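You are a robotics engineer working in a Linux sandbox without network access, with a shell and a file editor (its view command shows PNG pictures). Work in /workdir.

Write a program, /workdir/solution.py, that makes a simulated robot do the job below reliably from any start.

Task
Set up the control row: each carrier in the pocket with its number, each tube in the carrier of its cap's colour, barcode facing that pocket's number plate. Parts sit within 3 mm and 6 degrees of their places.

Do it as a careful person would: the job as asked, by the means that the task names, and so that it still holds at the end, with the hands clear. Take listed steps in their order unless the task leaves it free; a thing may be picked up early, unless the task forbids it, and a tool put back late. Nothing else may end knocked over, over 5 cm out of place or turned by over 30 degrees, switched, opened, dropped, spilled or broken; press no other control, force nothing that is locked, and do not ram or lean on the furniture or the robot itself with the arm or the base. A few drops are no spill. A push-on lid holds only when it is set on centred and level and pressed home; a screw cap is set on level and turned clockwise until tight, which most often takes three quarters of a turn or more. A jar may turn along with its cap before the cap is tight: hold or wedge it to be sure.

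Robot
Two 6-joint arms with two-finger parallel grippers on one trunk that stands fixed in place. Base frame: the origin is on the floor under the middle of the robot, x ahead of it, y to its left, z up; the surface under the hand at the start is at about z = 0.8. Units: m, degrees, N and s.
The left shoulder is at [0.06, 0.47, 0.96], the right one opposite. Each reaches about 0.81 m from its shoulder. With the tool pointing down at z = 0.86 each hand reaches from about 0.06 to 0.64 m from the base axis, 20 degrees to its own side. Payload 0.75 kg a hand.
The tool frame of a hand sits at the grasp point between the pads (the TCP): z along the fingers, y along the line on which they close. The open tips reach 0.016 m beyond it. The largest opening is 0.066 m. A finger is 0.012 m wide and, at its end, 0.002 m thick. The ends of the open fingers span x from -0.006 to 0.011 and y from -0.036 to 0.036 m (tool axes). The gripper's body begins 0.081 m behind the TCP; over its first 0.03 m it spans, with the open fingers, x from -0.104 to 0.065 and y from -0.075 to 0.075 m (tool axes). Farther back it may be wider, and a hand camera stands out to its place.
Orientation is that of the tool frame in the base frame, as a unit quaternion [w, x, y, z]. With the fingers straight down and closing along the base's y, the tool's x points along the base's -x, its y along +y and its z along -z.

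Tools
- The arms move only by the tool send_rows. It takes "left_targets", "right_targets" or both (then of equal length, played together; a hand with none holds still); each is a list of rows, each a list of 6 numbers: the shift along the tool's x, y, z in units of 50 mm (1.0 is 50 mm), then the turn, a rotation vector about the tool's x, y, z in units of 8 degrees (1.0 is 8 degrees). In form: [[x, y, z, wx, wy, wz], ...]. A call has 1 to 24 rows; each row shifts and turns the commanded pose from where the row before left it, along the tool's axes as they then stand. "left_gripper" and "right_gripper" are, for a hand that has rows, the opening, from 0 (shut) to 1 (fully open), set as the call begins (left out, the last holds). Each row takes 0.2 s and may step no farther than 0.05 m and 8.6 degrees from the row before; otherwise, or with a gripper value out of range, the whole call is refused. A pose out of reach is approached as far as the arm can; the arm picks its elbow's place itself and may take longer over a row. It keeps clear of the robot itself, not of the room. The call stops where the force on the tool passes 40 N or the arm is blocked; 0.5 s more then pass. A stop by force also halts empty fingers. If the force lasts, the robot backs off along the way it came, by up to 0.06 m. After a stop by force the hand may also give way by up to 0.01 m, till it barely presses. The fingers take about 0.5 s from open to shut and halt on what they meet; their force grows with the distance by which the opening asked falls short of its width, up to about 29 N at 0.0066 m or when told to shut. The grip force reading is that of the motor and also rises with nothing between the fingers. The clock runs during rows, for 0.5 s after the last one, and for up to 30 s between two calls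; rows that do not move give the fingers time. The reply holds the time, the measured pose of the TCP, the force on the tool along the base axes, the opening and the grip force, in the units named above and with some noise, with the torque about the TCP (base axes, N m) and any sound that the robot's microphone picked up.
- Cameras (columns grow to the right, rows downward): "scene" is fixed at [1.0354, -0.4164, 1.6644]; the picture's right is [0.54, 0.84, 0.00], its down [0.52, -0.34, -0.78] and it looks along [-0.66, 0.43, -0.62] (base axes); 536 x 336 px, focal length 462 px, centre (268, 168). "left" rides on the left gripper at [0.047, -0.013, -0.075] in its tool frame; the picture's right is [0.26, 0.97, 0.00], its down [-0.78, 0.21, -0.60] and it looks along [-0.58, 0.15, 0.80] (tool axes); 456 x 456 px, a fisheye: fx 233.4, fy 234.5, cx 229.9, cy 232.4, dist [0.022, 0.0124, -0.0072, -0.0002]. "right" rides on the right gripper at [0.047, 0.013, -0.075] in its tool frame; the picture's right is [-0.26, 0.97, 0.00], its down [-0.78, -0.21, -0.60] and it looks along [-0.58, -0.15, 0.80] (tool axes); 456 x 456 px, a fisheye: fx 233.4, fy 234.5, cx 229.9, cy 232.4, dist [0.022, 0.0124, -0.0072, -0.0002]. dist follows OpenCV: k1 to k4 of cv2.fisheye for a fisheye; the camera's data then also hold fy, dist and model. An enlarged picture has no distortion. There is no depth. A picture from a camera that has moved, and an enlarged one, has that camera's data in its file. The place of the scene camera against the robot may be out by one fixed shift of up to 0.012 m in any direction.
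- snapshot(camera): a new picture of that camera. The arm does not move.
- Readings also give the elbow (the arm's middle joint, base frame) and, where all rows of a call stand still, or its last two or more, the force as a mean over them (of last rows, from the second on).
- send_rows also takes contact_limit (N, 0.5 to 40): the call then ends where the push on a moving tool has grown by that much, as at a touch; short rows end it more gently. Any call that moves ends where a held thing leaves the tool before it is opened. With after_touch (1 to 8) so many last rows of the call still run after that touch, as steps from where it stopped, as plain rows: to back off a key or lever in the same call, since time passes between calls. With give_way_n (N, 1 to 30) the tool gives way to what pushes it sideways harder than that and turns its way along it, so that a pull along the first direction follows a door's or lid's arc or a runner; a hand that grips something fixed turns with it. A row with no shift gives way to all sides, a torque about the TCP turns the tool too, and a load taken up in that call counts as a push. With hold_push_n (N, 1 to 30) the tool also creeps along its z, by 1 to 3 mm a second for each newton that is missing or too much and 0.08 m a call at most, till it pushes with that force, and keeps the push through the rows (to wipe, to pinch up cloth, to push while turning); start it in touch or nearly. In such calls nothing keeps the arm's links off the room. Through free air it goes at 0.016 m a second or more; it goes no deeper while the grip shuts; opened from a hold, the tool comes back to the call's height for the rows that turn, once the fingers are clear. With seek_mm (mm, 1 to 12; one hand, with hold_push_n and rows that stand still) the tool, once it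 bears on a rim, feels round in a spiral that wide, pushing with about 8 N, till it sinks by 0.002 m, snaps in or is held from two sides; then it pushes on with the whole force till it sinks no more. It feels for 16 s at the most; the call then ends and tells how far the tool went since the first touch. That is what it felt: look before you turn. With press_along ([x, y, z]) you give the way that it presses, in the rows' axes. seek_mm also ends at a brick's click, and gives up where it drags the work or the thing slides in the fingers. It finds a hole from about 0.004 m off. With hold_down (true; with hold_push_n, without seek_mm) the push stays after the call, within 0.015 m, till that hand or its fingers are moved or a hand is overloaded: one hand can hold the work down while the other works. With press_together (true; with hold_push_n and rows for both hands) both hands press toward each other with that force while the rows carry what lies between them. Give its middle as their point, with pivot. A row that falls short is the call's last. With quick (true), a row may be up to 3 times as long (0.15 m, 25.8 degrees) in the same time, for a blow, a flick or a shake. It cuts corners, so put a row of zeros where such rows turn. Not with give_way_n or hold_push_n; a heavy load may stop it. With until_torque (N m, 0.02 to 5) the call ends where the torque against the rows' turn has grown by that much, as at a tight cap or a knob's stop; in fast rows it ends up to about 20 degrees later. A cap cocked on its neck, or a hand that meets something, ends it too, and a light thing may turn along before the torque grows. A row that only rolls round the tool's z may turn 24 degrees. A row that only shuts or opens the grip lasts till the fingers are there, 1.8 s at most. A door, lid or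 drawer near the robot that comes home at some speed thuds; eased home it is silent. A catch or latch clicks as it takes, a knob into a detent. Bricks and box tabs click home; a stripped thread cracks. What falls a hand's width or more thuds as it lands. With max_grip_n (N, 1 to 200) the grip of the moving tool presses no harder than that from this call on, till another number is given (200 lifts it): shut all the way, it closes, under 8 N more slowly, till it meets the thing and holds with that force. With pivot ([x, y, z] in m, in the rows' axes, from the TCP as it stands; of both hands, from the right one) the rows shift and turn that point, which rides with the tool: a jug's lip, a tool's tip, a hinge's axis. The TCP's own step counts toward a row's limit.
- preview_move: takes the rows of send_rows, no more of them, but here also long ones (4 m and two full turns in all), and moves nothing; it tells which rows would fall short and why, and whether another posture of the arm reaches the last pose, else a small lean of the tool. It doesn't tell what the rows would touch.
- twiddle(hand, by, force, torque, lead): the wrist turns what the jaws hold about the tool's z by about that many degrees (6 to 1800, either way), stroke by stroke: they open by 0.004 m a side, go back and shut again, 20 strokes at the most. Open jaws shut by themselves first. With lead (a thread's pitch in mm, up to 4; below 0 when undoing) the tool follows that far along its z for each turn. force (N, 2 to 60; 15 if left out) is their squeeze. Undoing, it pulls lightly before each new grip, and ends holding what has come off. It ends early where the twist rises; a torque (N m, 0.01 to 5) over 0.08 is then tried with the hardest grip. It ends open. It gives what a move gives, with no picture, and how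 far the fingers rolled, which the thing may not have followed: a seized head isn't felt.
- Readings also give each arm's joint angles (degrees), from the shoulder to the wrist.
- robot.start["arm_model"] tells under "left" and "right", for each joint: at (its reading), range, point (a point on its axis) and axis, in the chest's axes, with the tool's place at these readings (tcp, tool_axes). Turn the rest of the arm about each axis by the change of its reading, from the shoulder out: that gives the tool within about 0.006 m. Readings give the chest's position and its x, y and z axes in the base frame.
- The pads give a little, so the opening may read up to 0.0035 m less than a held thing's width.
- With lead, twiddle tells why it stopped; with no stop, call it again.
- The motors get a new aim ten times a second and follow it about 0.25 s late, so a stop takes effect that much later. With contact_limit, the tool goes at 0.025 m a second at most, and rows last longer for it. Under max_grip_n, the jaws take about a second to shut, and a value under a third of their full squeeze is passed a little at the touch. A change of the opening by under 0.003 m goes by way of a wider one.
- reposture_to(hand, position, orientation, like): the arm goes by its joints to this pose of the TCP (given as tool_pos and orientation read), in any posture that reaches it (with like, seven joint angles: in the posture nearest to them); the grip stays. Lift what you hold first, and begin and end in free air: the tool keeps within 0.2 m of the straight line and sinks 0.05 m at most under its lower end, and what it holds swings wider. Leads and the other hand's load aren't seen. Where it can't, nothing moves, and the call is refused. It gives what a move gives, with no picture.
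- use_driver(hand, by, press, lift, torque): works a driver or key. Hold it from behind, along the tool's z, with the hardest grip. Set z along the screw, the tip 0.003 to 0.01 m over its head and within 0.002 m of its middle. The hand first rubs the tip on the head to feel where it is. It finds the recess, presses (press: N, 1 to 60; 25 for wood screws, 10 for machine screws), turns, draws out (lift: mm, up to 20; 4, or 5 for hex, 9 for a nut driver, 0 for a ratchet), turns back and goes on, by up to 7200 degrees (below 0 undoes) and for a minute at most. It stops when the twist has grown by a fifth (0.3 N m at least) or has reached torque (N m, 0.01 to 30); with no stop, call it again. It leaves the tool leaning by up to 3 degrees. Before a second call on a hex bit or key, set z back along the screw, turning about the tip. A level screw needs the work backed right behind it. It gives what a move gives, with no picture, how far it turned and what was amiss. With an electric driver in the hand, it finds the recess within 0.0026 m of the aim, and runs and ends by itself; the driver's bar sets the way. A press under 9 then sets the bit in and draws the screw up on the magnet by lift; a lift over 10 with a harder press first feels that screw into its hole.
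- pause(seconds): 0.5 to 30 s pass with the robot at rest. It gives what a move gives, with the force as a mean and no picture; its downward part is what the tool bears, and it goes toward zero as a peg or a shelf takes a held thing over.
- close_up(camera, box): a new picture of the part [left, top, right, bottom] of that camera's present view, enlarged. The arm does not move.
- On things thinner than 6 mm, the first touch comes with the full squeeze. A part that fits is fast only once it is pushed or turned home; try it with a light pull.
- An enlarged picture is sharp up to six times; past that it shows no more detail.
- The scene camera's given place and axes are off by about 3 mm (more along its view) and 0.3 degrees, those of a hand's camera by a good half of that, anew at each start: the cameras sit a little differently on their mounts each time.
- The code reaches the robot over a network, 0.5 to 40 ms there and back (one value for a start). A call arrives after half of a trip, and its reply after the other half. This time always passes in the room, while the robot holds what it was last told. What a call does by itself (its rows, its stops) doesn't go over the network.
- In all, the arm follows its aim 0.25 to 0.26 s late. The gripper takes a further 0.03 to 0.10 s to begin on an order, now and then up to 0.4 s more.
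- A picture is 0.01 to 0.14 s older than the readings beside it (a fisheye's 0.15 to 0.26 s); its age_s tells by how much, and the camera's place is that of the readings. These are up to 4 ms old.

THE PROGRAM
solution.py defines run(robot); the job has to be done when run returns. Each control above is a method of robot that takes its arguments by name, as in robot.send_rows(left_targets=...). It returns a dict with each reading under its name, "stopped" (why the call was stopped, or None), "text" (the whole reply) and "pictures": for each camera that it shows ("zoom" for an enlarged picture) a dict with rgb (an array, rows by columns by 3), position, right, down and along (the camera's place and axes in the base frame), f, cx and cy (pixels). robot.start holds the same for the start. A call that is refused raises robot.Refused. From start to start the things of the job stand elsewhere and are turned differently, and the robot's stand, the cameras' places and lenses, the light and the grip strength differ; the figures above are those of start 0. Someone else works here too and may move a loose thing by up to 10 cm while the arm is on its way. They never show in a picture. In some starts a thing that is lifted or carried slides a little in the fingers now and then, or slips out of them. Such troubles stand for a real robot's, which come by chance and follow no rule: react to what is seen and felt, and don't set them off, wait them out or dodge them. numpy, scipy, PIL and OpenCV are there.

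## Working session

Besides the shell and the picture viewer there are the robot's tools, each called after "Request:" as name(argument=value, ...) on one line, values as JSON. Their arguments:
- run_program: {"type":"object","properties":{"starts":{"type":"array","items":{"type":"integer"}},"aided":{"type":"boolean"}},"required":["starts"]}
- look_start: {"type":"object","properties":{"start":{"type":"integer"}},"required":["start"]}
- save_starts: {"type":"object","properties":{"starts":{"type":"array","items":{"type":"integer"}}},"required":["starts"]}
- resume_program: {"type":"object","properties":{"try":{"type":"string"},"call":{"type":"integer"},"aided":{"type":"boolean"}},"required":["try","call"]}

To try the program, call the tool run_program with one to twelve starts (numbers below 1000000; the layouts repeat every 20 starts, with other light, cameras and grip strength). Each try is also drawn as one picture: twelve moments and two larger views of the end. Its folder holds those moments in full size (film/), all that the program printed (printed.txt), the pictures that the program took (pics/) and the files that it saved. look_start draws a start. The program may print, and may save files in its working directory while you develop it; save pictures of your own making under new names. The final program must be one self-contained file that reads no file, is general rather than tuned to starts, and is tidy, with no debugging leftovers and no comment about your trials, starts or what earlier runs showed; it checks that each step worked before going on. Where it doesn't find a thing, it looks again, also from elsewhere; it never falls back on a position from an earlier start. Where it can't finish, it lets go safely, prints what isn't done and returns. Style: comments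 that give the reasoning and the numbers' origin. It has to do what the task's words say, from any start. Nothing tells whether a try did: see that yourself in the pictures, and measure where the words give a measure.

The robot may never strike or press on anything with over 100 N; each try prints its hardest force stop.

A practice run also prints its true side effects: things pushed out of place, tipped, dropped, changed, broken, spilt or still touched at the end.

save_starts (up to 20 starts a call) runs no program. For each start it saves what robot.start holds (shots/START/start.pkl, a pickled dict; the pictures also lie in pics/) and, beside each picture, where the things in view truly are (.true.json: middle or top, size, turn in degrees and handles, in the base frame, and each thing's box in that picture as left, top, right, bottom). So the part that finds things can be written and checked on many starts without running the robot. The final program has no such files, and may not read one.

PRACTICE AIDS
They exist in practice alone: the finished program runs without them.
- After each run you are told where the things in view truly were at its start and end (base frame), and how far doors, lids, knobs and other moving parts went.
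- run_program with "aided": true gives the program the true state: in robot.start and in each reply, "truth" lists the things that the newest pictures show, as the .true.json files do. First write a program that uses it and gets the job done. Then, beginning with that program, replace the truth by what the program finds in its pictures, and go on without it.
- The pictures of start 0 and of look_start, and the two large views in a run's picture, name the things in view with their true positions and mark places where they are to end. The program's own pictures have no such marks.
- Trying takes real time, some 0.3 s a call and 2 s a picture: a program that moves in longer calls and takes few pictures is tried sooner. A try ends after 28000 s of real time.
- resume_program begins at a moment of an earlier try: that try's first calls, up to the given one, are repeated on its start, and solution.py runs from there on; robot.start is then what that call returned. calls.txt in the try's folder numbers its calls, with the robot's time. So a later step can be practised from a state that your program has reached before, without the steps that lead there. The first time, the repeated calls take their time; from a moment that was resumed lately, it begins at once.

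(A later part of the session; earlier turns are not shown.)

View /workdir/runs/030_start2000/film.png

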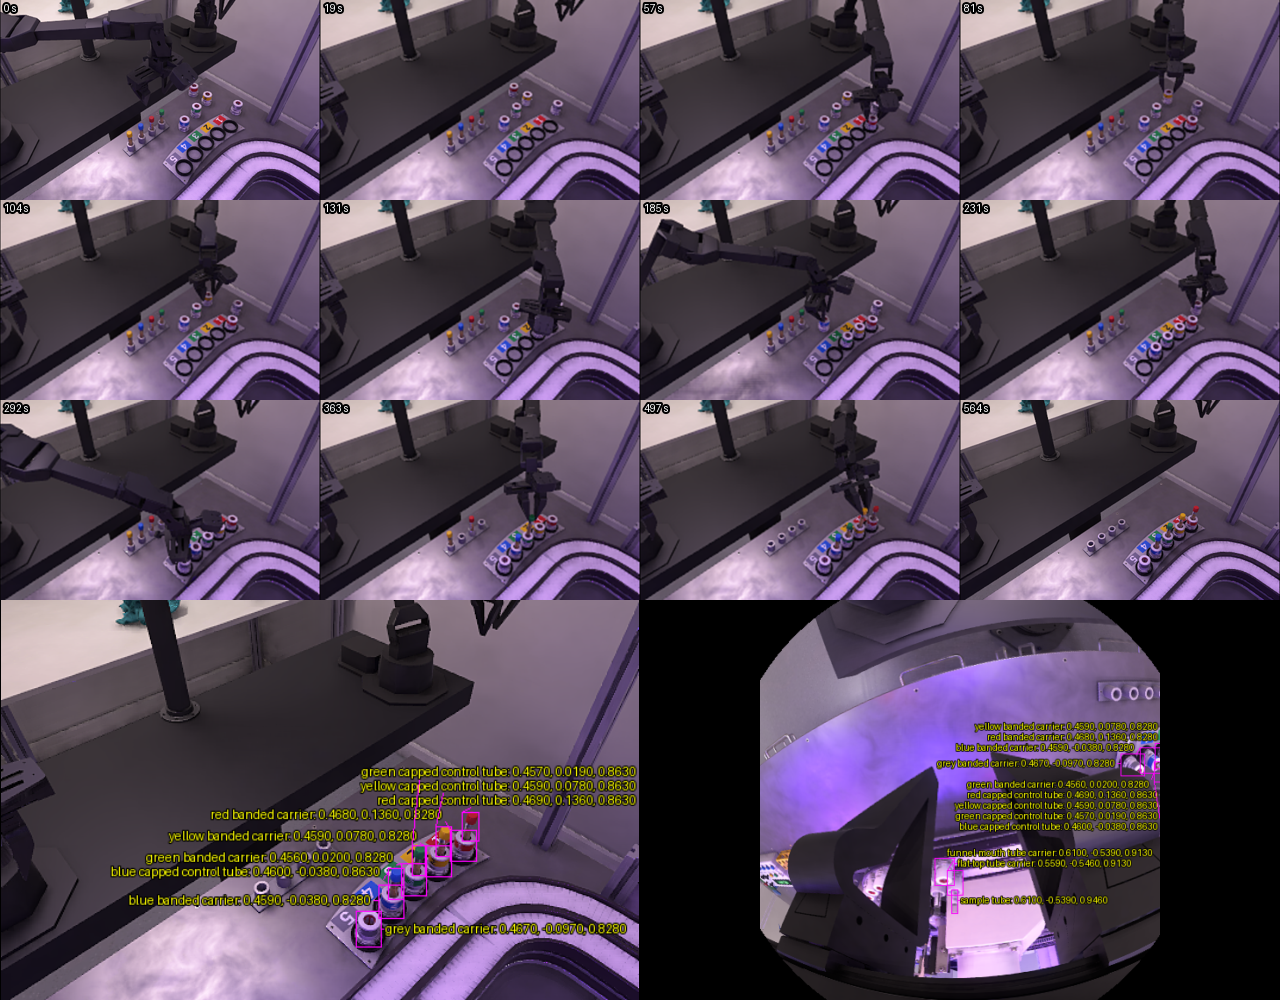

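```bash
cd /workdir && sed -n 900,1290p solution.py
```

```text
    Along the tube, the bars change the brightness by about 0.8 (as a logarithm) within 0.75 mm, the text by
    half of that, and paper, glass and liquid by nearly nothing. That pattern is slid round the tube.
    """
    offsets = np.arange(-64.0, 65.0, 2.0)
    angles = bearing(apply(np.linalg.inv(tube.frame), view.eye)) + offsets
    heights = np.arange(tube.LOW + 4, tube.HIGH - 4, 0.25)
    points = apply(tube.frame, tube.RADIUS * outward(angles) + heights[:, None, None] * UP).reshape(-1, 3)
    pixels = view.project(points)
    hidden = view.hidden(points, [tube, *others], np.zeros(len(points)))
    shows = (view.inside(pixels) & ~hidden).reshape(len(heights), -1)
    light = np.log(view.sample(pixels)[:, :2].mean(1) + 10).reshape(len(heights), -1)
    pairs = shows[3:] & shows[:-3]
    stripes = (abs(light[3:] - light[:-3]) * pairs).sum(0) / np.maximum(pairs.sum(0), 1)
    weights = pairs.mean(0) * np.cos(np.radians(offsets))
    turns = angles[0] + np.arange(360.0)
    along = wrap(angles - turns[:, None])
    pattern = sum(level * np.clip(np.minimum(along - low, high - along) / 5 + 0.5, 0, 1)
                  for level, (low, high) in ((1.0, tube.BARS), (0.5, tube.TEXT)))
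    depth = np.clip((pattern * stripes) @ weights / (pattern ** 2 @ weights + 1e-9), 0.4, 1.0)      # blur lowers it
    misfit = (stripes - 0.04 - depth[:, None] * pattern) ** 2 @ weights
    blank = (stripes - 0.04) ** 2 @ weights
    # Above the liquid, the print also shows from behind. So it takes a fair view of the whole to tell.
    if weights.sum() < 28 or unit(view.eye - tube.foot - 45 * tube.axis) @ tube.axis > 0.96:
        return None, False
    if misfit.min() > min(0.45 * blank, blank - 0.4):
        return wrap(angles.mean() + 180), False
    return wrap(turns[misfit.argmin()]), True

# ---------------------------------------------------------------- an arm

class Arm:
    """One arm: its kinematics, what the pictures tell about its errors, and moves that allow for friction.

    The errors are the state of a Kalman filter: six joint offsets, which explain all but 0.5 mm and
    0.12 degrees, the base's place against the row, and a rest that fades as the hand travels.
    """
    JOINT_DOUBT = np.array([1.2, 1.0, 1.0, 3.0, 2.0, 3.0])
    BASE_DOUBT = np.array([11.0, 11.0, 3.0, 0.1, 0.1, 0.5])    # the scene camera's place may be out by 12 mm
    LOCAL_DOUBT = np.array([0.8, 0.8, 0.8, 0.18, 0.18, 0.18])
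    # A joint rests this far short of its aim after a move up and after a move down its scale. The shoulder's
    # figure holds the arm's weight. They change with posture, so each move corrects them.
    LAG = np.array([[0.17, -0.1, -0.1, 0.2, 0.12, 0.1], [-0.17, -1.6, -0.75, -0.2, -0.2, -0.1]])
    JUMP = np.array([0.08, 0.15, 0.15, 0.1, 0.1, 0.1])         # scatter of a joint that breaks loose
    SUBSETS = np.array(list(itertools.product((False, True), repeat=6)))
    STRAIGHT = 606.0        # shoulder to wrist, by two links of about the same length
    REACH = 596.0
    HAND = 200.0            # wrist to TCP
    PACE = 28.0             # mm a row in free air
    SQUEEZE = 10.0          # N: ample for these light parts, and too little to shoot out one that slips

    def __init__(self, robot, side):
        self.robot, self.side = robot, side
        model = robot.start["arm_model"][side]
        chest = given_pose(robot.start["chest axes"], robot.start["chest position"])
        self.used = [j for j, (low, high) in enumerate(model["range"]) if low < high]
        self.range = np.array(model["range"])[self.used].T
        self.points = apply(chest, 1000 * np.array(model["point"]))[self.used]
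        self.axes = unit(np.array(model["axis"])[self.used] @ chest[:3, :3].T)
        self.zero = self.joints = np.array(model["at"])[self.used]
        self.sign = np.sign(self.points[1, 1])      # of its shoulder's y
        self.zero_pose = chest @ given_pose(model["tool_axes"], model["tcp"])
        self.base = pose(position=(0, 0, -TABLE))
        self.errors = np.zeros(18)
        self.cover = np.diag(np.r_[self.JOINT_DOUBT, self.BASE_DOUBT, self.LOCAL_DOUBT] ** 2)
        self.lag = self.LAG.copy()
        self.held = self.hold = None        # the part in the hand, and its pose in the tool frame
        self.parked, self.failures = True, []       # whether it is out of the way; poses at which it had trouble
        self.read(robot.start)
        self.aim, self.shut = self.joints.copy(), False
        # The camera's pose in the tool frame: as the robot has it, and as the fingers in its pictures have it.
        self.given_mount = np.linalg.inv(self.reading) @ View(robot.start["pictures"][side]).frame
        self.mount, self.mount_shifts = self.given_mount, []

    def forward(self, joints):
        """The TCP's pose in the base frame, and its change per degree of each joint."""
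        frame, points, axes = np.eye(4), [], []
        for point, axis, rotation in zip(self.points, self.axes, turn(self.axes * (joints - self.zero)[:, None])):
            points.append(apply(frame, point))
            axes.append(frame[:3, :3] @ axis)
            frame = frame @ pose(rotation, point - rotation @ point)
        frame = frame @ self.zero_pose
        return frame, np.c_[np.radians(np.cross(axes, frame[:3, 3] - np.array(points))), axes].T

    def predict(self, joints):
        """The same in the row's frame, with the errors as far as they are known."""
        frame, jacobian = self.forward(joints + self.errors[:6])
        base = motion(self.errors[6:12], np.zeros(3)) @ self.base
        return moved(base @ frame, self.errors[12:]), np.kron(np.eye(2), base[:3, :3]) @ jacobian

    @staticmethod
    def solve(model, target, joints):
        """The joint angles, near those given, at which the model gives the target; None out of reach."""
        for _ in range(40):
            frame, jacobian = model(joints)
            step = np.linalg.lstsq(jacobian, gap(frame, target), rcond=None)[0]
            joints = joints + step * min(1.0, 12.0 / (abs(step).max() + 1e-9))
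            if abs(step).max() < 0.05:
                return joints
        return None

    @property
    def tool(self):
        return self.predict(self.joints)[0]

    @property
    def shoulder(self):
        return apply(motion(self.errors[6:12], np.zeros(3)) @ self.base, self.points[1])

    def strain(self, tools):
        """For an array of TCP poses: the wrist's distance from the shoulder, and the least turn left to a joint."""
        wrist = tools[..., :3, 3] - self.HAND * tools[..., :3, 2] - self.shoulder
        stretch = np.linalg.norm(wrist, axis=-1)
        climb, bend = np.arcsin(wrist[..., 2] / stretch), np.arccos(np.minimum(stretch / self.STRAIGHT, 1))
        forearm = unit(wrist * [1, 1, 0]) * np.cos(climb - bend)[..., None] + UP * np.sin(climb - bend)[..., None]
        pitch = angle_between(forearm, tools[..., :3, 2])
        hinge = np.cross(forearm, tools[..., :3, 2])
        roll = np.maximum(angle_between(hinge, np.cross(UP, wrist)), angle_between(hinge, tools[..., :3, 1]))
        shoulder = 78.7 - np.degrees(climb + bend)      # at its zero, the upper arm leans forward by 11.3 degrees
        _, most_shoulder, _, _, most_pitch, most_roll = self.range[1]
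        # A nearly straight wrist counts as an end, since its two rolls would whirl round there.
        return stretch, np.min([most_shoulder - shoulder + 6, most_pitch - pitch, pitch - 15, most_roll - roll], 0)

    def straight(self, start, target, nod=0.0):
        """Poses on the straight way, tilted back by nod in its middle.

        The hand turns round the front, since its roll ends behind.
        """
        def heading(tool):
            front = bearing(tool[:3, 3] - self.shoulder)
            return front + wrap(heading_of(tool) - front)

        swing, shift = heading(target) - heading(start), target[:3, 3] - start[:3, 3]
        rest = turn_of(turn(-swing * UP) @ target[:3, :3] @ start[:3, :3].T)
        shares = np.linspace(0, 1, 33)[:, None]
        nods = turn(np.sin(np.pi * shares) * [0, nod, 0])
        rotations = turn(shares * swing * UP) @ turn(shares * rest) @ start[:3, :3] @ nods
        return np.array([pose(rotation, start[:3, 3] + share * shift) for rotation, share in zip(rotations, shares)])

    def skin(self):
        """Points on the hand and on what it holds, in the tool frame."""
        points = hand_points(self.opening, self.mount[:3, 3])
        return np.vstack([points, apply(self.hold, self.held.skin())]) if self.held else points

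    def play(self):
        """The slack of the held part: it slides between the pads and swings about their line, but does little else."""
        jaws, axis = self.tool[:3, 1], self.held.axis
        axes = np.kron(np.eye(2), np.c_[np.cross(jaws, axis), jaws, axis])
        return axes @ np.diag([2.0, 1.2, 2.5, 1.8, 4.5, 0.01]) ** 2 @ axes.T

    def sensitivity(self):
        frame, jacobian = self.predict(self.joints)
        return np.hstack([jacobian, lever(frame[:3, 3]), np.eye(6)])

    def doubt(self):
        """Covariance of the TCP's pose."""
        sensitivity = self.sensitivity()
        return sensitivity @ self.cover @ sensitivity.T

    def learn(self, seen, seen_cover):
        """Take over a pose that was fitted to a picture with doubt() as its prior."""
        before = self.doubt()
        gain = self.cover @ self.sensitivity().T @ np.linalg.inv(before)
        for _ in range(2):
            self.errors = self.errors + gain @ gap(self.tool, seen)
        self.cover = self.cover - gain @ (before - seen_cover) @ gain.T
        self.carry_along()

    def carry_along(self):
        if self.held is not None:
            self.held.frame = self.tool @ self.hold

    def read(self, reply):
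        side = self.side
        w, x, y, z = reply[side + "_orientation"]
        self.opening = 1000 * reply[side + "_grip_width"]
        self.update(pose(Rotation.from_quat([x, y, z, w]).as_matrix(), 1000 * np.array(reply[side + "_tool_pos"])),
                    np.array(reply[side + "_joint angles"])[self.used])

    def update(self, reading, coarse):
        """Take in a reading of the TCP, which is finer than those of the joints."""
        self.reading = reading
        joints = self.solve(self.forward, reading, coarse)
        joints = coarse if joints is None else joints
        keep = min(0.95, np.exp(-np.linalg.norm(joints - self.joints) / 20))
        fade = np.r_[np.ones(12), np.full(6, keep)]
        self.errors = self.errors * fade
        self.cover = self.cover * np.outer(fade, fade)
        self.cover[12:, 12:] += np.diag((1 - keep ** 2) * self.LOCAL_DOUBT ** 2)
        self.joints = joints
        self.carry_along()

    def view(self):
        """A new picture from the hand, placed by what is known so far."""
        view = View(self.robot.snapshot(camera=self.side)["pictures"][self.side], opening=self.opening)
        self.update(view.frame @ np.linalg.inv(self.given_mount), self.joints)
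        if self.held is None and len(self.mount_shifts) < 3:
            view.frame = self.given_mount
            fingers = Fingers(np.eye(4), self.opening)
            refine(view, [fingers], FIXED, {fingers: slack(3, 3, 3)}, radii=(12, 8, 4, 2, 1.5))
            if fingers.support > 0.7:
                self.mount_shifts.append(-fingers.foot)
                self.mount = pose(position=np.median(self.mount_shifts, 0)) @ self.given_mount
        view.tool, view.frame = self.tool, self.tool @ self.mount
        return view

    def send(self, aims, **options):
        """Command these joint angles one after the other, as rows of the tool."""
        rows, at = [], self.forward(self.aim)[0]
        for aim in aims:
            step = gap(at, self.forward(aim)[0])
            count = int(max(np.linalg.norm(step[:3]) / 48, np.linalg.norm(step[3:]) / 8.3)) + 1     # a row's limits
            for _ in range(count):
                rows.append([*(step[:3] @ at[:3, :3] / count / 50), *(step[3:] @ at[:3, :3] / count / 8)])
                at = moved(at, step / count)
        self.aim, fault = aims[-1], None
        for first in range(0, len(rows), 24):
            if not fault:
                targets = np.array(rows[first:first + 24]).tolist()
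                reply = self.robot.send_rows(**{self.side + "_targets": targets}, **options)
                self.read(reply)
                fault = reply["stopped"]
        if fault or abs(self.aim - self.joints).max() > 8:
            # Rows count from the command, so no more of them can be sent till it is known again.
            self.aim = self.joints.copy()
            self.reposture(raised(self.reading, 20), self.joints)
            raise Trouble(f"the {self.side} arm did not get there ({fault or 'its joints did not follow'})")

    def choose(self, change, point):
        """The least set of joints that makes this change at the point, and how far each is to go.

        A joint that sticks cannot be moved by a hair, and the first three have long levers. So small
        errors are left to the wrist, at the price of a little lean.
        """
        frame, jacobian = self.predict(self.joints + change)
        effect = np.array([1, 1, 0.7, 0.7, 0.7, 0.7])[:, None] * (lever(frame[:3, :3] @ point) @ jacobian)
        wanted, scatter = effect @ change, ((effect * self.JUMP) ** 2).sum(0)
        steps = [np.linalg.lstsq(effect * subset, wanted, rcond=None)[0] * subset for subset in self.SUBSETS]
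        return min(steps, key=lambda step: ((wanted - effect @ step) ** 2).sum() + scatter @ (step != 0))

    def go(self, target, point=GRIP, pace=PACE, free=True):
        """Move the TCP straight to the target, pace mm a row."""
        self.follow(paced(self.straight(self.tool, target), pace), point, free)

    def joint_route(self, tools):
        """The joints' angles from here through these poses; None if a joint would reach its end or whirl round."""
        route, (low, high) = [self.joints], self.range
        for tool in tools:
            joints = self.solve(self.predict, tool, route[-1])
            if joints is None or abs(joints - route[-1]).max() > 45 or min(*(joints - low), *(high - joints)) < 2:
                return None
            route.append(joints)
        return np.array(route)

    def follow(self, tools, point=GRIP, free=True):
        """Take the TCP through these poses, a row for each. In touch (not free) the lags aren't corrected."""
        route = self.joint_route(tools)
        if route is None:
            raise Trouble(f"the {self.side} arm does not reach there")
        end = self.joints + self.choose(route[-1] - self.joints, point)
        at, aim, aims, ways = self.joints, self.aim, [], np.full(6, -1)
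        for joints in route[1:] + np.linspace(0, end - route[-1], len(route))[1:]:
            moves = abs(joints - at) > 0.03
            ways = np.where(moves, joints < at, ways)
            at = np.where(moves, joints, at)
            aim = np.where(moves, at + self.lag[ways, range(6)], aim)
            aims.append(aim)
        self.send(aims + [aim])         # a still row, as a picture shows the hand a quarter second ago
        if free:
            # Most of a miss is sag, which is the same both ways; the shoulder's friction grows with it, too.
            share = np.where(ways == [[0], [1]], 1.0, [1, 0.4, 0.8, 1, 1, 1]) * (ways >= 0)
            self.lag = self.LAG + np.clip(self.lag - self.LAG + 0.5 * share * (end - self.joints), -1.5, 1.5)

    def miss(self, target, point=GRIP):
        """What is left to go for this point of the tool frame, and what is left to turn."""
        tool = self.tool
        return np.r_[apply(target, point) - apply(tool, point), gap(tool, target)[3:]]

    def settle(self, target, point=GRIP, within=1.0, tries=6):
        """Go to the target and correct until the point is there; tells whether it got there."""
        for _ in range(tries):
            miss = self.miss(target, point)
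            if max(np.hypot(*miss[:2]), abs(miss[2]) / 2, np.linalg.norm(miss[3:]) / 2) < within:
                return True
            self.go(target, point)
        return False

    def grips(self, part):
        """Whether the jaws stand at this part's width; the pads give by up to 3.5 mm."""
        return part.WAIST - 4.5 < self.opening < part.girth + 1.5

    def set_jaws(self, opening):
        self.shut = opening == 0
        share = float(np.clip(opening / FULL_OPENING, 0, 1))
        self.send([self.aim] * 3, max_grip_n=self.SQUEEZE, **{self.side + "_gripper": share})

    @property
    def rest_pose(self):
        """In the base frame: up and out to the arm's own side, clear of the other arm and the scene camera's view."""
        return pose(tool_axes(0, 0), (280, 430 * self.sign, 1060))

    def reposture(self, target, near):
        """Go to a pose in the base frame by the joints, which also tells exactly where the command stands."""
        aim = self.solve(self.forward, target, near)
        if aim is None:
            raise Trouble(f"the {self.side} arm does not reach there")
        like = np.zeros(7)
        like[self.used] = aim
        x, y, z, w = Rotation.from_matrix(target[:3, :3]).as_quat().tolist()
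        self.read(self.robot.reposture_to(hand=self.side, position=(target[:3, 3] / 1000).tolist(),
                                          orientation=[w, x, y, z], like=like.tolist()))
        self.aim = aim

    def park(self):
        self.reposture(self.rest_pose, self.zero)

# ---------------------------------------------------------------- what is on the table

class Station:
    """The parts on the table as far as they have been seen, kept up to date by every picture."""

    # How far a part may have gone sideways and up, and how far it may have leant, since the last picture.
    RESTING = slack(1.5, 0.1, 0.1)
    IN_POCKET = slack(0.4, 0.1, 0.1)
    FALLEN = slack(2.0, 1.0, 1.5, 3.0)
    LET_GO = slack(2.5, 3.0, 3.5)

    def __init__(self, robot):
        self.robot = robot
        self.pockets = [Pocket(colour, pose(position=(*POCKETS[colour], 0))) for colour in COLOURS]
        self.arms = [Arm(robot, side) for side in ("left", "right")]
        self.cups, self.loose = [], []
        self.strayed = {}       # where each part that has gone missing was last, by its name
        self.base = self.scene = None       # the base's and the scene camera's poses

    def get(self, kind, colour):
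        return next((part for part in self.pockets + self.loose if type(part) is kind and part.colour == colour), None)

    def forget(self, part):
        self.loose = [other for other in self.loose if other is not part]
        self.strayed[str(part)] = part.grip_point

    def seats(self, part):
        """The seats for this kind of part that no other is in."""
        carriers = [other for other in self.loose if isinstance(other, Carrier)]
        seats = self.pockets if isinstance(part, Carrier) else self.cups + carriers
        return [seat for seat in seats if not any(other.seat is seat and other is not part for other in self.loose)]

    def settle(self, part):
        """Tell from a part's fitted pose whether it is seated or stands on the table, and take that as exact."""
        upright = part.lean < 6.5
        seats = [seat for seat in self.seats(part) if np.linalg.norm(part.foot - seat.floor) < 3.5]
        part.seat = seats[0] if upright and seats else None
        part.steady = bool(part.seat) or (upright and -4 < part.foot[2] < PLATE[4] / 2)
        if part.steady:
            middle = part.grip_point
            if not (isinstance(part, Tube) and part.seat):      # only a seated tube can lean
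                part.frame = pose(aligning(part.axis, UP) @ part.frame[:3, :3], part.foot)
            height = part.seat.floor[2] if part.seat else 0
            part.frame = moved(part.frame, [*(middle - part.grip_point)[:2], height - part.foot[2], 0, 0, 0])

    def drop(self, part):
        """The first guess for a part that has left the hand: it fell straight down, into a seat if there is one."""
        seat = next((seat for seat in self.seats(part) if np.hypot(*(seat.foot - part.foot)[:2]) < 8), None)
        part.frame = moved(part.frame, [*(seat.floor - part.foot if seat else -part.bottom * UP), 0, 0, 0])
        if isinstance(part, Tube):
            part.read = False

    def missing(self):
        wanted = [(Carrier, colour) for colour in COLOURS] + [(Tube, colour) for colour in HUES]
        return [kind(colour, None) for kind, colour in wanted if not self.get(kind, colour)]

    def locate(self, view, doubt):
        """Find the row in a view that is given in the base frame."""
        view.shift(pose(position=(0, 0, -TABLE)))
        change = find_row(view, doubt, self.pockets)
        if change is not None:
            self.base = change @ pose(position=(0, 0, -TABLE))
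        return change is not None

    def watch(self, area=None):
        """Search the scene camera's picture, or its close-up of an area. Arms and posts may hide things in it."""
        view = View(self.robot.snapshot(camera="scene")["pictures"]["scene"])
        if self.scene is None:
            if not self.locate(view, np.diag([8, 8, 8, 0.3, 0.3, 0.3]) ** 2):
                return
            self.scene = view.frame
        view.frame = self.scene
        if area is not None:
            view = view.enlarged(self.robot, "scene", np.array(list(itertools.product(*area, (0, 90))))) or view
        refine(view, self.pockets + self.loose, np.diag([0.5, 0.5, 0.5, 0.03, 0.03, 0.03]) ** 2, {}, others=self.cups)
        self.search(view)
```

```bash
cd /workdir && sed -n 1290,1660p solution.py
```

```text
        self.search(view)

    def look(self, arm, unsure=None):
        """Fit a picture from the hand. It corrects the arm, the part in the hand and the others that show.

        unsure is a part that has just been let go. A part that should show and does not is forgotten.
        """
        view, special = arm.view(), arm.held or unsure
        parts = [part for part in self.pockets + self.loose if part is not special]
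        others = self.cups + [special] * bool(special)
        before = {part: part.frame for part in parts}
        prior, doubt = view.tool, arm.doubt()
        free = {part: self.IN_POCKET if isinstance(part.seat, Pocket) else self.RESTING if part.steady else self.FALLEN
                for part in self.loose}
        rough_align(view, parts, doubt, others)
        cover = refine(view, parts, doubt, free, others, prior=prior)
        # While the arm is little known, a few edges could be the wrong ones.
        least = max(20 if np.trace(doubt[:3, :3]) < 3 ** 2 else 60, 0.4 * sum(part.count for part in parts))
        sound = sum(part.count for part in parts if part.support > 0.5) >= least
        for part in parts:
            if not (sound and part.shows):
                part.frame = before[part]
            if sound and part in self.loose and part.count >= 30 and part.support < 0.3:
                self.forget(part)
        if sound:
            arm.learn(view.tool, cover)
        view.shift(arm.tool @ np.linalg.inv(view.tool))
        if special:
            doubt = arm.play() if arm.held else self.LET_GO
            refind(view, special, doubt, parts + self.cups)
            if isinstance(special, Tube) and special.shows:
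                self.inspect(arm, view, special, doubt)
            if arm.held:
                arm.hold = np.linalg.inv(arm.tool) @ special.frame
            elif special.shows:
                self.settle(special)
            else:
                self.forget(special)
        self.search(view)
        return view

    def inspect(self, arm, view, tube, doubt):
        """Fit a tube and its label in a close-up of a fitted view."""
        corners = apply(tube.frame, list(itertools.product((-11, 11), (-11, 11), (24 if tube.seat else 0, 82))))
        view = view.enlarged(self.robot, arm.side, corners)
        if view is None:
            return
        others = [part for part in self.cups + self.loose if part is not tube]
        fitted = Tube(tube.colour, tube.frame, tube.seat, tube.read)
        refine(view, [fitted], FIXED, {fitted: doubt}, others, radii=(10, 6, 4, 2))
        angle, printed = find_print(view, fitted, others)
        if printed:
            fitted = Label(tube.colour, fitted.frame @ pose(turn(UP * angle)), tube.seat, True)
            spin = np.r_[0, 0, 0, 6 * fitted.axis]
            refine(view, [fitted], FIXED, {fitted: doubt + slack(0, 0, 1.5) + np.outer(spin, spin)}, others)
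        facing = abs(bearing(apply(np.linalg.inv(fitted.frame), view.eye)))
        if not fitted.shows:
            return
        if printed and facing < 75:       # seen more flatly, text can pass for bars
            tube.frame, tube.read = fitted.frame, True
        else:
            change = 0 if angle is None or tube.read else angle
            tube.frame = fitted.frame @ pose(turn(UP * (change - angle if printed else change)))

    def search(self, view):
        """Add the parts that are new in a fitted view, or that someone has moved."""
        shown = [part for part in self.loose if part.shows or any(part is arm.held for arm in self.arms)]
        for part in shown:
            if part.colour is None:
                part.colour = band_colour(view, part, shown)
                self.add(part)
        found = spot_carriers(view, self.pockets + shown)
        for kind in {type(part) for part in self.missing()}:
            found += [spot_seated(view, kind, seat, self.pockets + shown) for seat in self.seats(kind(None, None))]
            found += spot_rack(view, self.pockets) if kind is Tube and len(self.cups) < len(CUPS) else []
        for part in filter(None, found):
            if not any(np.linalg.norm(part.foot - other.foot) < 15 for other in self.loose):
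                self.add(part)
        for part in self.missing():
            if str(part) in self.strayed:
                part = spot_fallen(view, type(part), part.colour, self.pockets + self.cups + shown)
                if part:
                    self.add(part)

    def add(self, part):
        """Take in a part, unless one of its kind and colour shows elsewhere or is in a hand.

        One that is merely out of view counts as moved only for a find that is beyond doubt.
        """
        twins = [other for other in self.loose if other is not part and part.colour and str(other) == str(part)]
        if any(twin.shows or twin is arm.held or part.support < 0.9 for twin in twins for arm in self.arms):
            part.colour = None
            return
        twins += [other for other in self.loose if other.colour is None and np.linalg.norm(other.foot - part.foot) < 15]
        self.loose = [other for other in self.loose if other is not part and other not in twins] + [part]
        self.strayed.pop(str(part), None)
        if isinstance(part.seat, Cup) and all(np.hypot(*(cup.foot - part.foot)[:2]) > 15 for cup in self.cups):
            self.cups.append(part.seat)
        self.settle(part)

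    def is_covered(self, seat, part):
        """Whether something that was dropped lies in this part's way into a seat."""
        dropped = [other for other in self.loose if other is not part and not other.steady]
        return any(np.hypot(*(seat.foot[:2] - (x, y))) < radius + 0.6 * part.WIDTH and top > seat.foot[2] + seat.RIM - 2
                   for other in dropped for x, y, radius, top in other.pillars())

    def obstacles(self, but=None):
        """Everything in the way but one part. A fallen part counts as thinner, since it rolls aside at a touch."""
        parts = [part for part in self.pockets + self.cups + self.loose if str(part) != str(but)]
        pillars = [(x, y, radius - 6 * part.fallen, top) for part in parts for x, y, radius, top in part.pillars()]
        deck = apply(self.base, list(itertools.product(DECK[:2], DECK[2:4], DECK[4:])))
        deck = (deck[:, 0].min(), deck[:, 0].max(), deck[:, 1].min(), deck[:, 1].max(), deck[0, 2])
        return Obstacles(np.float32(pillars), np.float32([*FURNITURE, deck, POST]))


class Obstacles:
    """Pillars (x, y, radius, top) and boxes (from and to x, from and to y, top), the last of which is the post."""

    def __init__(self, pillars, boxes):
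        self.pillars, self.boxes = pillars, boxes
        self.tops = np.r_[pillars[:, 3], boxes[:, 4]]

    def distances(self, points):
        """How far each point is beside each obstacle, and how far above it."""
        x, y, z = np.moveaxis(np.float32(points), -1, 0)[..., None]
        (px, py, radius, _), (x0, x1, y0, y1, _) = self.pillars.T, self.boxes.T
        beside = np.hypot(x - px, y - py) - radius, np.maximum(np.maximum(x0 - x, x - x1), np.maximum(y0 - y, y - y1))
        return np.concatenate(beside, -1), z - self.tops

    def clearance(self, points):
        return np.maximum(*self.distances(points)).min()

    def fall(self, points):
        """How far these points can sink till one of them meets something."""
        beside, above = self.distances(points)
        return above[beside < 0].min()

    def passage(self, clouds, margin):
        """For each cloud of points: how far it must be raised to be clear by margin, and its distance from the post."""
        beside, above = self.distances(clouds)
        return np.where(beside < margin, margin - above, 0)[..., :-1].max((1, 2)), beside[..., -1].min(1)

# ---------------------------------------------------------------- choosing poses and ways

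TILTS = np.arange(-48, 67, 6)
HEADINGS = np.arange(-180, 180, 5)
TURNS = np.array([[tool_axes(heading, tilt) for heading in HEADINGS] for tilt in TILTS])
SIGHT = np.array([0.0, 0.0, 150.0])     # in the tool frame: a thing here shows from the side, clear of the fingers
TRAVEL_MARGIN = 13.0                    # a long move may end 5 mm off, and bow by as much
LEEWAY = 7.0                            # how much higher than its middle a lying part may be taken
BOWS = [np.zeros(3)] + [outward(angle) * size for size in (25, 50, 85, 130) for angle in range(0, 360, 45)]


class Transfer:
    """A way to bring a part to the pose of goal, which is another part of its kind.

    It is gripped at height along its axis, with the tool at this tilt and at the heading first. It is set down at
    the heading second.
    """

    def __init__(self, cost, arm, part, goal, height, tilt, first, second):
        self.cost, self.arm, self.part, self.goal = cost, arm, part, goal
        self.height, self.tilt, self.first, self.second = height, tilt, first, second


def seated(part, seat):
    return type(part)(part.colour, pose(position=seat.floor), seat)


def placed(part, place, axis=UP):
    """The part as it would rest on the table with its axis this way, and its grip point over the place."""
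    goal = type(part)(part.colour, pose(aligning(UP, axis), place - part.GRIP_HEIGHT * axis))
    goal.frame = raised(goal.frame, -goal.bottom)
    return goal


def tool_pose(point, heading, tilt, anchor=GRIP):
    """The tool's pose that puts the anchor, a point of the tool frame, at this point."""
    axes = tool_axes(heading, tilt)
    return pose(axes, point - axes @ anchor)


def open_width(part):
    """A move ends up to 3 mm off, and the pictures may be out by as much."""
    return 13 + (part.girth if part.inverted else part.WIDTH)


def pose_costs(arm, point, anchor, best_tilt, opening, obstacles, wanted=True):
    """What speaks against putting the anchor at the point, for each tilt and heading; infinite if it can't be done."""
    tools = np.tile(np.eye(4), (2, *TURNS.shape[:2], 1, 1))
    tools[..., :3, :3], tools[..., :3, 3] = TURNS, point - TURNS @ anchor
    tools[1, ..., 2, 3] += 70       # on the way in and out
    stretch, spare = arm.strain(tools)
    tools, stretch, spare = tools[0], stretch.max(0), spare.min(0)
    hand, room = hand_points(opening, arm.mount[:3, 3]), np.zeros(stretch.shape)
    possible = (stretch < arm.REACH - 6) & (spare > 9) & wanted
    room[possible] = [obstacles.clearance(apply(tool, hand)) for tool in tools[possible]]
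    sideways = wrap(HEADINGS - bearing(point - arm.shoulder))
    # A nearly straight arm moves coarsely, and a tilt lets the camera see the part's side.
    costs = (((TILTS[:, None] - best_tilt) / 20) ** 2 + (sideways / 80) ** 2
             + (np.maximum(stretch - 535, 0) / 24) ** 2 + (np.maximum(13 - room, 0) / 5) ** 2)
    for failed in arm.failures:     # what has gone wrong once is tried in another way
        unlike = ((tools[..., :3, :3] - failed[:3, :3]) ** 2).sum((-1, -2)) / 0.5 ** 2
        costs += 4 * np.exp(-unlike - ((tools[..., :3, 3] - failed[:3, 3]) ** 2).sum(-1) / 60 ** 2)
    return np.where(room > 3.5, costs, np.inf)


def plan_look(station, arms, place, sideways):
    """An arm and a pose for a look at a place, from its shoulder's side or that many degrees round from there."""
    point, obstacles = np.array([*place[:2], 20.0]), station.obstacles()
    wanted = (TILTS[:, None] >= 0) & (HEADINGS % 10 == 0)
    costs = np.array([pose_costs(arm, point, SIGHT, 18, arm.opening, obstacles, wanted)
                      + (wrap(HEADINGS - 0.6 * bearing(point - arm.shoulder) - sideways) / 25) ** 2 + 1.5 * arm.parked
                      for arm in arms])
    k, i, j = np.unravel_index(costs.argmin(), costs.shape)
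    return (arms[k], tool_pose(point, HEADINGS[j], TILTS[i], SIGHT)) if np.isfinite(costs.min()) else None


def grip_costs(arm, part, height, obstacles, wanted):
    """The costs of the poses that hold the part where it is. The jaws must close square across its axis."""
    skew = abs(outward(HEADINGS + 90) @ part.axis) / np.sin(np.radians(7))
    point, best_tilt = part.foot + height * part.axis + part.fallen * LEEWAY * UP, 0 if part.fallen else part.BEST_TILT
    costs = pose_costs(arm, point, GRIP, best_tilt, open_width(part), obstacles, wanted & (skew < 1.3))
    return costs + part.fallen * skew ** 2


def plan_transfer(station, arms, part, goal, swivel=None):
    """The best way to bring a part to the goal, turned about the vertical by swivel if that is given."""
    obstacles, best = station.obstacles(part), None
    # The tool keeps its angle to the part. So it tilts by as much as the part's lean along the heading changes.
    before, after = (np.degrees(np.arctan2(outward(HEADINGS) @ end.axis, end.axis[2])) for end in (part, goal))
    rows = np.arange(len(TILTS))
    later = rows[:, None, None] + np.round(wrap(before[:, None] - after) / (TILTS[1] - TILTS[0])).astype(int)
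    change = wrap(HEADINGS - HEADINGS[:, None])
    if swivel is None:
        turning = (change / 150) ** 2
    else:
        # What is left of the turn takes another transfer. A barcode should face the camera on the way in.
        left = abs(wrap(change - swivel))
        turning = np.where(left <= 2.5, 0, 12 + left / 8) + (HEADINGS / 50) ** 4
    if part.fallen and isinstance(goal.seat, Pocket):
        turning += 12       # the hand would end nearly flat, and from there its camera misjudges the pocket's distance
    for height, arm in itertools.product((part.GRIP_HEIGHT, *(part.SPARE_GRIPS if part.fallen else ())), arms):
        if best and best.height != height:
            break
        if arm.held is part:
            unlike = ((TURNS - arm.tool[:3, :3]) ** 2).sum((-1, -2))
            first, height = np.where(unlike == unlike.min(), 0, np.inf), (apply(arm.tool, GRIP) - part.foot) @ part.axis
        else:
            side_shows = (TILTS[:, None] >= -12) | part.fallen      # to the camera
            first = grip_costs(arm, part, height, obstacles, np.isin(later, rows).any(2) & side_shows)
        second = grip_costs(arm, goal, height, obstacles, np.isin(rows, later[np.isfinite(first)])[:, None])
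        second = np.where(np.isin(later, rows), second[np.clip(later, 0, rows[-1]), np.arange(len(HEADINGS))], np.inf)
        costs = first[:, :, None] + second + turning + 2 * arm.parked + abs(height - part.GRIP_HEIGHT) / 5
        i, j, k = np.unravel_index(costs.argmin(), costs.shape)
        if costs[i, j, k] < (best.cost if best else np.inf):
            best = Transfer(costs[i, j, k], arm, part, goal, height, TILTS[i], HEADINGS[j], HEADINGS[k])
    return best


def free_places(station, part, room=58):
    """Places on the bare table in front of the row, with room for the hand."""
    places = np.array(list(itertools.product(range(-185, -84, 20), range(-300, 221, 20), [0.0])))
    others = [other.foot[:2] for other in station.cups + station.loose if other is not part]
    return places[np.linalg.norm(places[:, None, :2] - np.array(others), axis=2).min(1) > room]


def cheapest(plans):
    return min(filter(None, plans), key=lambda plan: plan.cost, default=None)


def stops(station, part):
    """Where a part could be put down on its way, to be taken anew. Both arms reach the middle of the table best."""
    shoulders = np.array([arm.shoulder for arm in station.arms])
    places = sorted((place for place in free_places(station, part) if np.hypot(*(place - part.foot)[:2]) > 25),
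                    key=lambda place: np.linalg.norm(shoulders - place, axis=1).max())
    if isinstance(part, Carrier):
        yield from (placed(part, place) for place in places[:4])
    else:
        yield from (seated(part, cup) for cup in station.seats(part) if cup in station.cups)
    if part.fallen:         # it can also be laid down so that it points in a handier way
        obstacles = station.obstacles(part)
        nearest = sorted(places, key=lambda place: np.linalg.norm(place - part.foot))
        for place, angle in itertools.product(places[:24:6] + nearest[:12:6], range(0, 360, 30)):
            goal = placed(part, place, outward(angle))
            if goal.foot[0] > FRONT_EDGE + 40 and obstacles.clearance(apply(goal.frame, goal.skin()) + 3 * UP) > 2:
                yield goal


def plan_relay(station, arms, part, goal):
    """For a part that no one grip can bring all the way: the first leg. One on its head gains by lying down at all."""
    plans = []
    for stop in stops(station, part):
        second = plan_transfer(station, station.arms, stop, goal)
        first = (second or part.inverted) and plan_transfer(station, arms, part, stop)
        if first:
            first.cost += 5 + (second.cost if second else 30)
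            plans.append(first)
    return cheapest(plans)


def best_detour(arm, straight, obstacles):
    """The poses of the best way that is bowed sideways from this one, and raised over what is in it.

    A load is kept low and back from the table's edge, so that it would not come to harm if it slipped.
    """
    clouds = np.array([apply(tool, arm.skin()) for tool in straight])
    phase = np.linspace(0, np.pi, len(straight))[:, None]
    across = unit(np.cross(UP, straight[-1, :3, 3] - straight[0, :3, 3]))
    best, least = None, np.inf
    for bow, wave in itertools.product(BOWS, (0, -25, 25)):
        detour = np.sin(phase) ** 0.8 * bow + np.sin(2 * phase) * wave * across
        way = straight.copy()
        way[:, :3, 3] += detour
        lengths = way_lengths(way)
        if lengths[-1] >= least:
            continue
        rise, post = obstacles.passage(clouds + detour[:, None], TRAVEL_MARGIN)
        level = (way[:, 2, 3] + rise - abs(lengths - lengths[:, None])).max(1)      # slopes of 45 degrees
        level = np.minimum(np.maximum.accumulate(level), np.maximum.accumulate(level[::-1])[::-1])      # one hump
        lift, way[:, 2, 3] = level - way[:, 2, 3], level
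        stretch, spare = arm.strain(way)
        cost = (way_lengths(way)[-1] + lift[0] + lift[-1] + 2 * (np.maximum(18 - post, 0) ** 2).mean()
                + 40 * (np.maximum(stretch - arm.REACH, 0) + np.maximum(6 - spare, 0)).max())
        if arm.held:
            cost += 3 * lift.mean() + 2 * np.maximum(FRONT_EDGE + 70 - way[:, 0, 3], 0).mean()
        if cost < least and post.min() > min(6, post[0], post[-1]) - 0.5 and post[-1] > 2:
            best, least = way, cost
    return best


def plan_route(arm, target, obstacles):
    """The poses that lead to the target: up if need be, across, and down.

    Where the wrist would run into an end of its turn on the way, the hand nods to pass round that.
    """
    for nod in (0, 20, -20, 40, 60):
        way = best_detour(arm, arm.straight(arm.tool, target, nod), obstacles)
        if way is not None:
            up, down = np.array([arm.tool, way[0]]), np.array([way[-1], target])
            legs = [leg for leg in (up, way, down) if leg is way or way_lengths(leg)[-1] > 0.5]
            tools = [tool for leg in legs for tool in paced(leg, arm.PACE)]
            if arm.joint_route(tools) is not None:
                return tools
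    arm.failures.append(target)
    raise Trouble(f"the {arm.side} arm finds no way there")

# ---------------------------------------------------------------- the job

# Offsets along and across the hand's heading. A pocket's chamfer takes a carrier from 1.5 mm off.
AIMS = np.array([(0, 0), (-1.6, 0), (0, 2), (0, -2)])                           # for one try after the other
ROCKS = np.array([(0, 0), (-2.5, 0), (2.5, 0), (0, 2.5), (0, -2.5), (0, 0)])    # for a part that has caught


class Job:
    STEPS = 60      # nine transfers do it; the rest is for relays, second turns and mishaps
    TRIES = 1       # at a part's seat, before it is put aside and taken anew

    def __init__(self, robot):
        self.station = Station(robot)
        self.arms = self.station.arms
        self.arm = self.arms[0]     # the arm at work; the other one is parked
        self.lost = set()           # names of parts that a search of the whole table did not find
        self.tries = 0              # at setting down the part in the hand
        self.shifted = set()        # names of parts that have made room once, so that they don't go to and fro
        self.checked = False        # whether the row has been looked over since the last transfer
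        self.finished = False       # whether nothing is left that can be done

    # ------------------------------------------------------------ getting about

    def travel(self, target):
```

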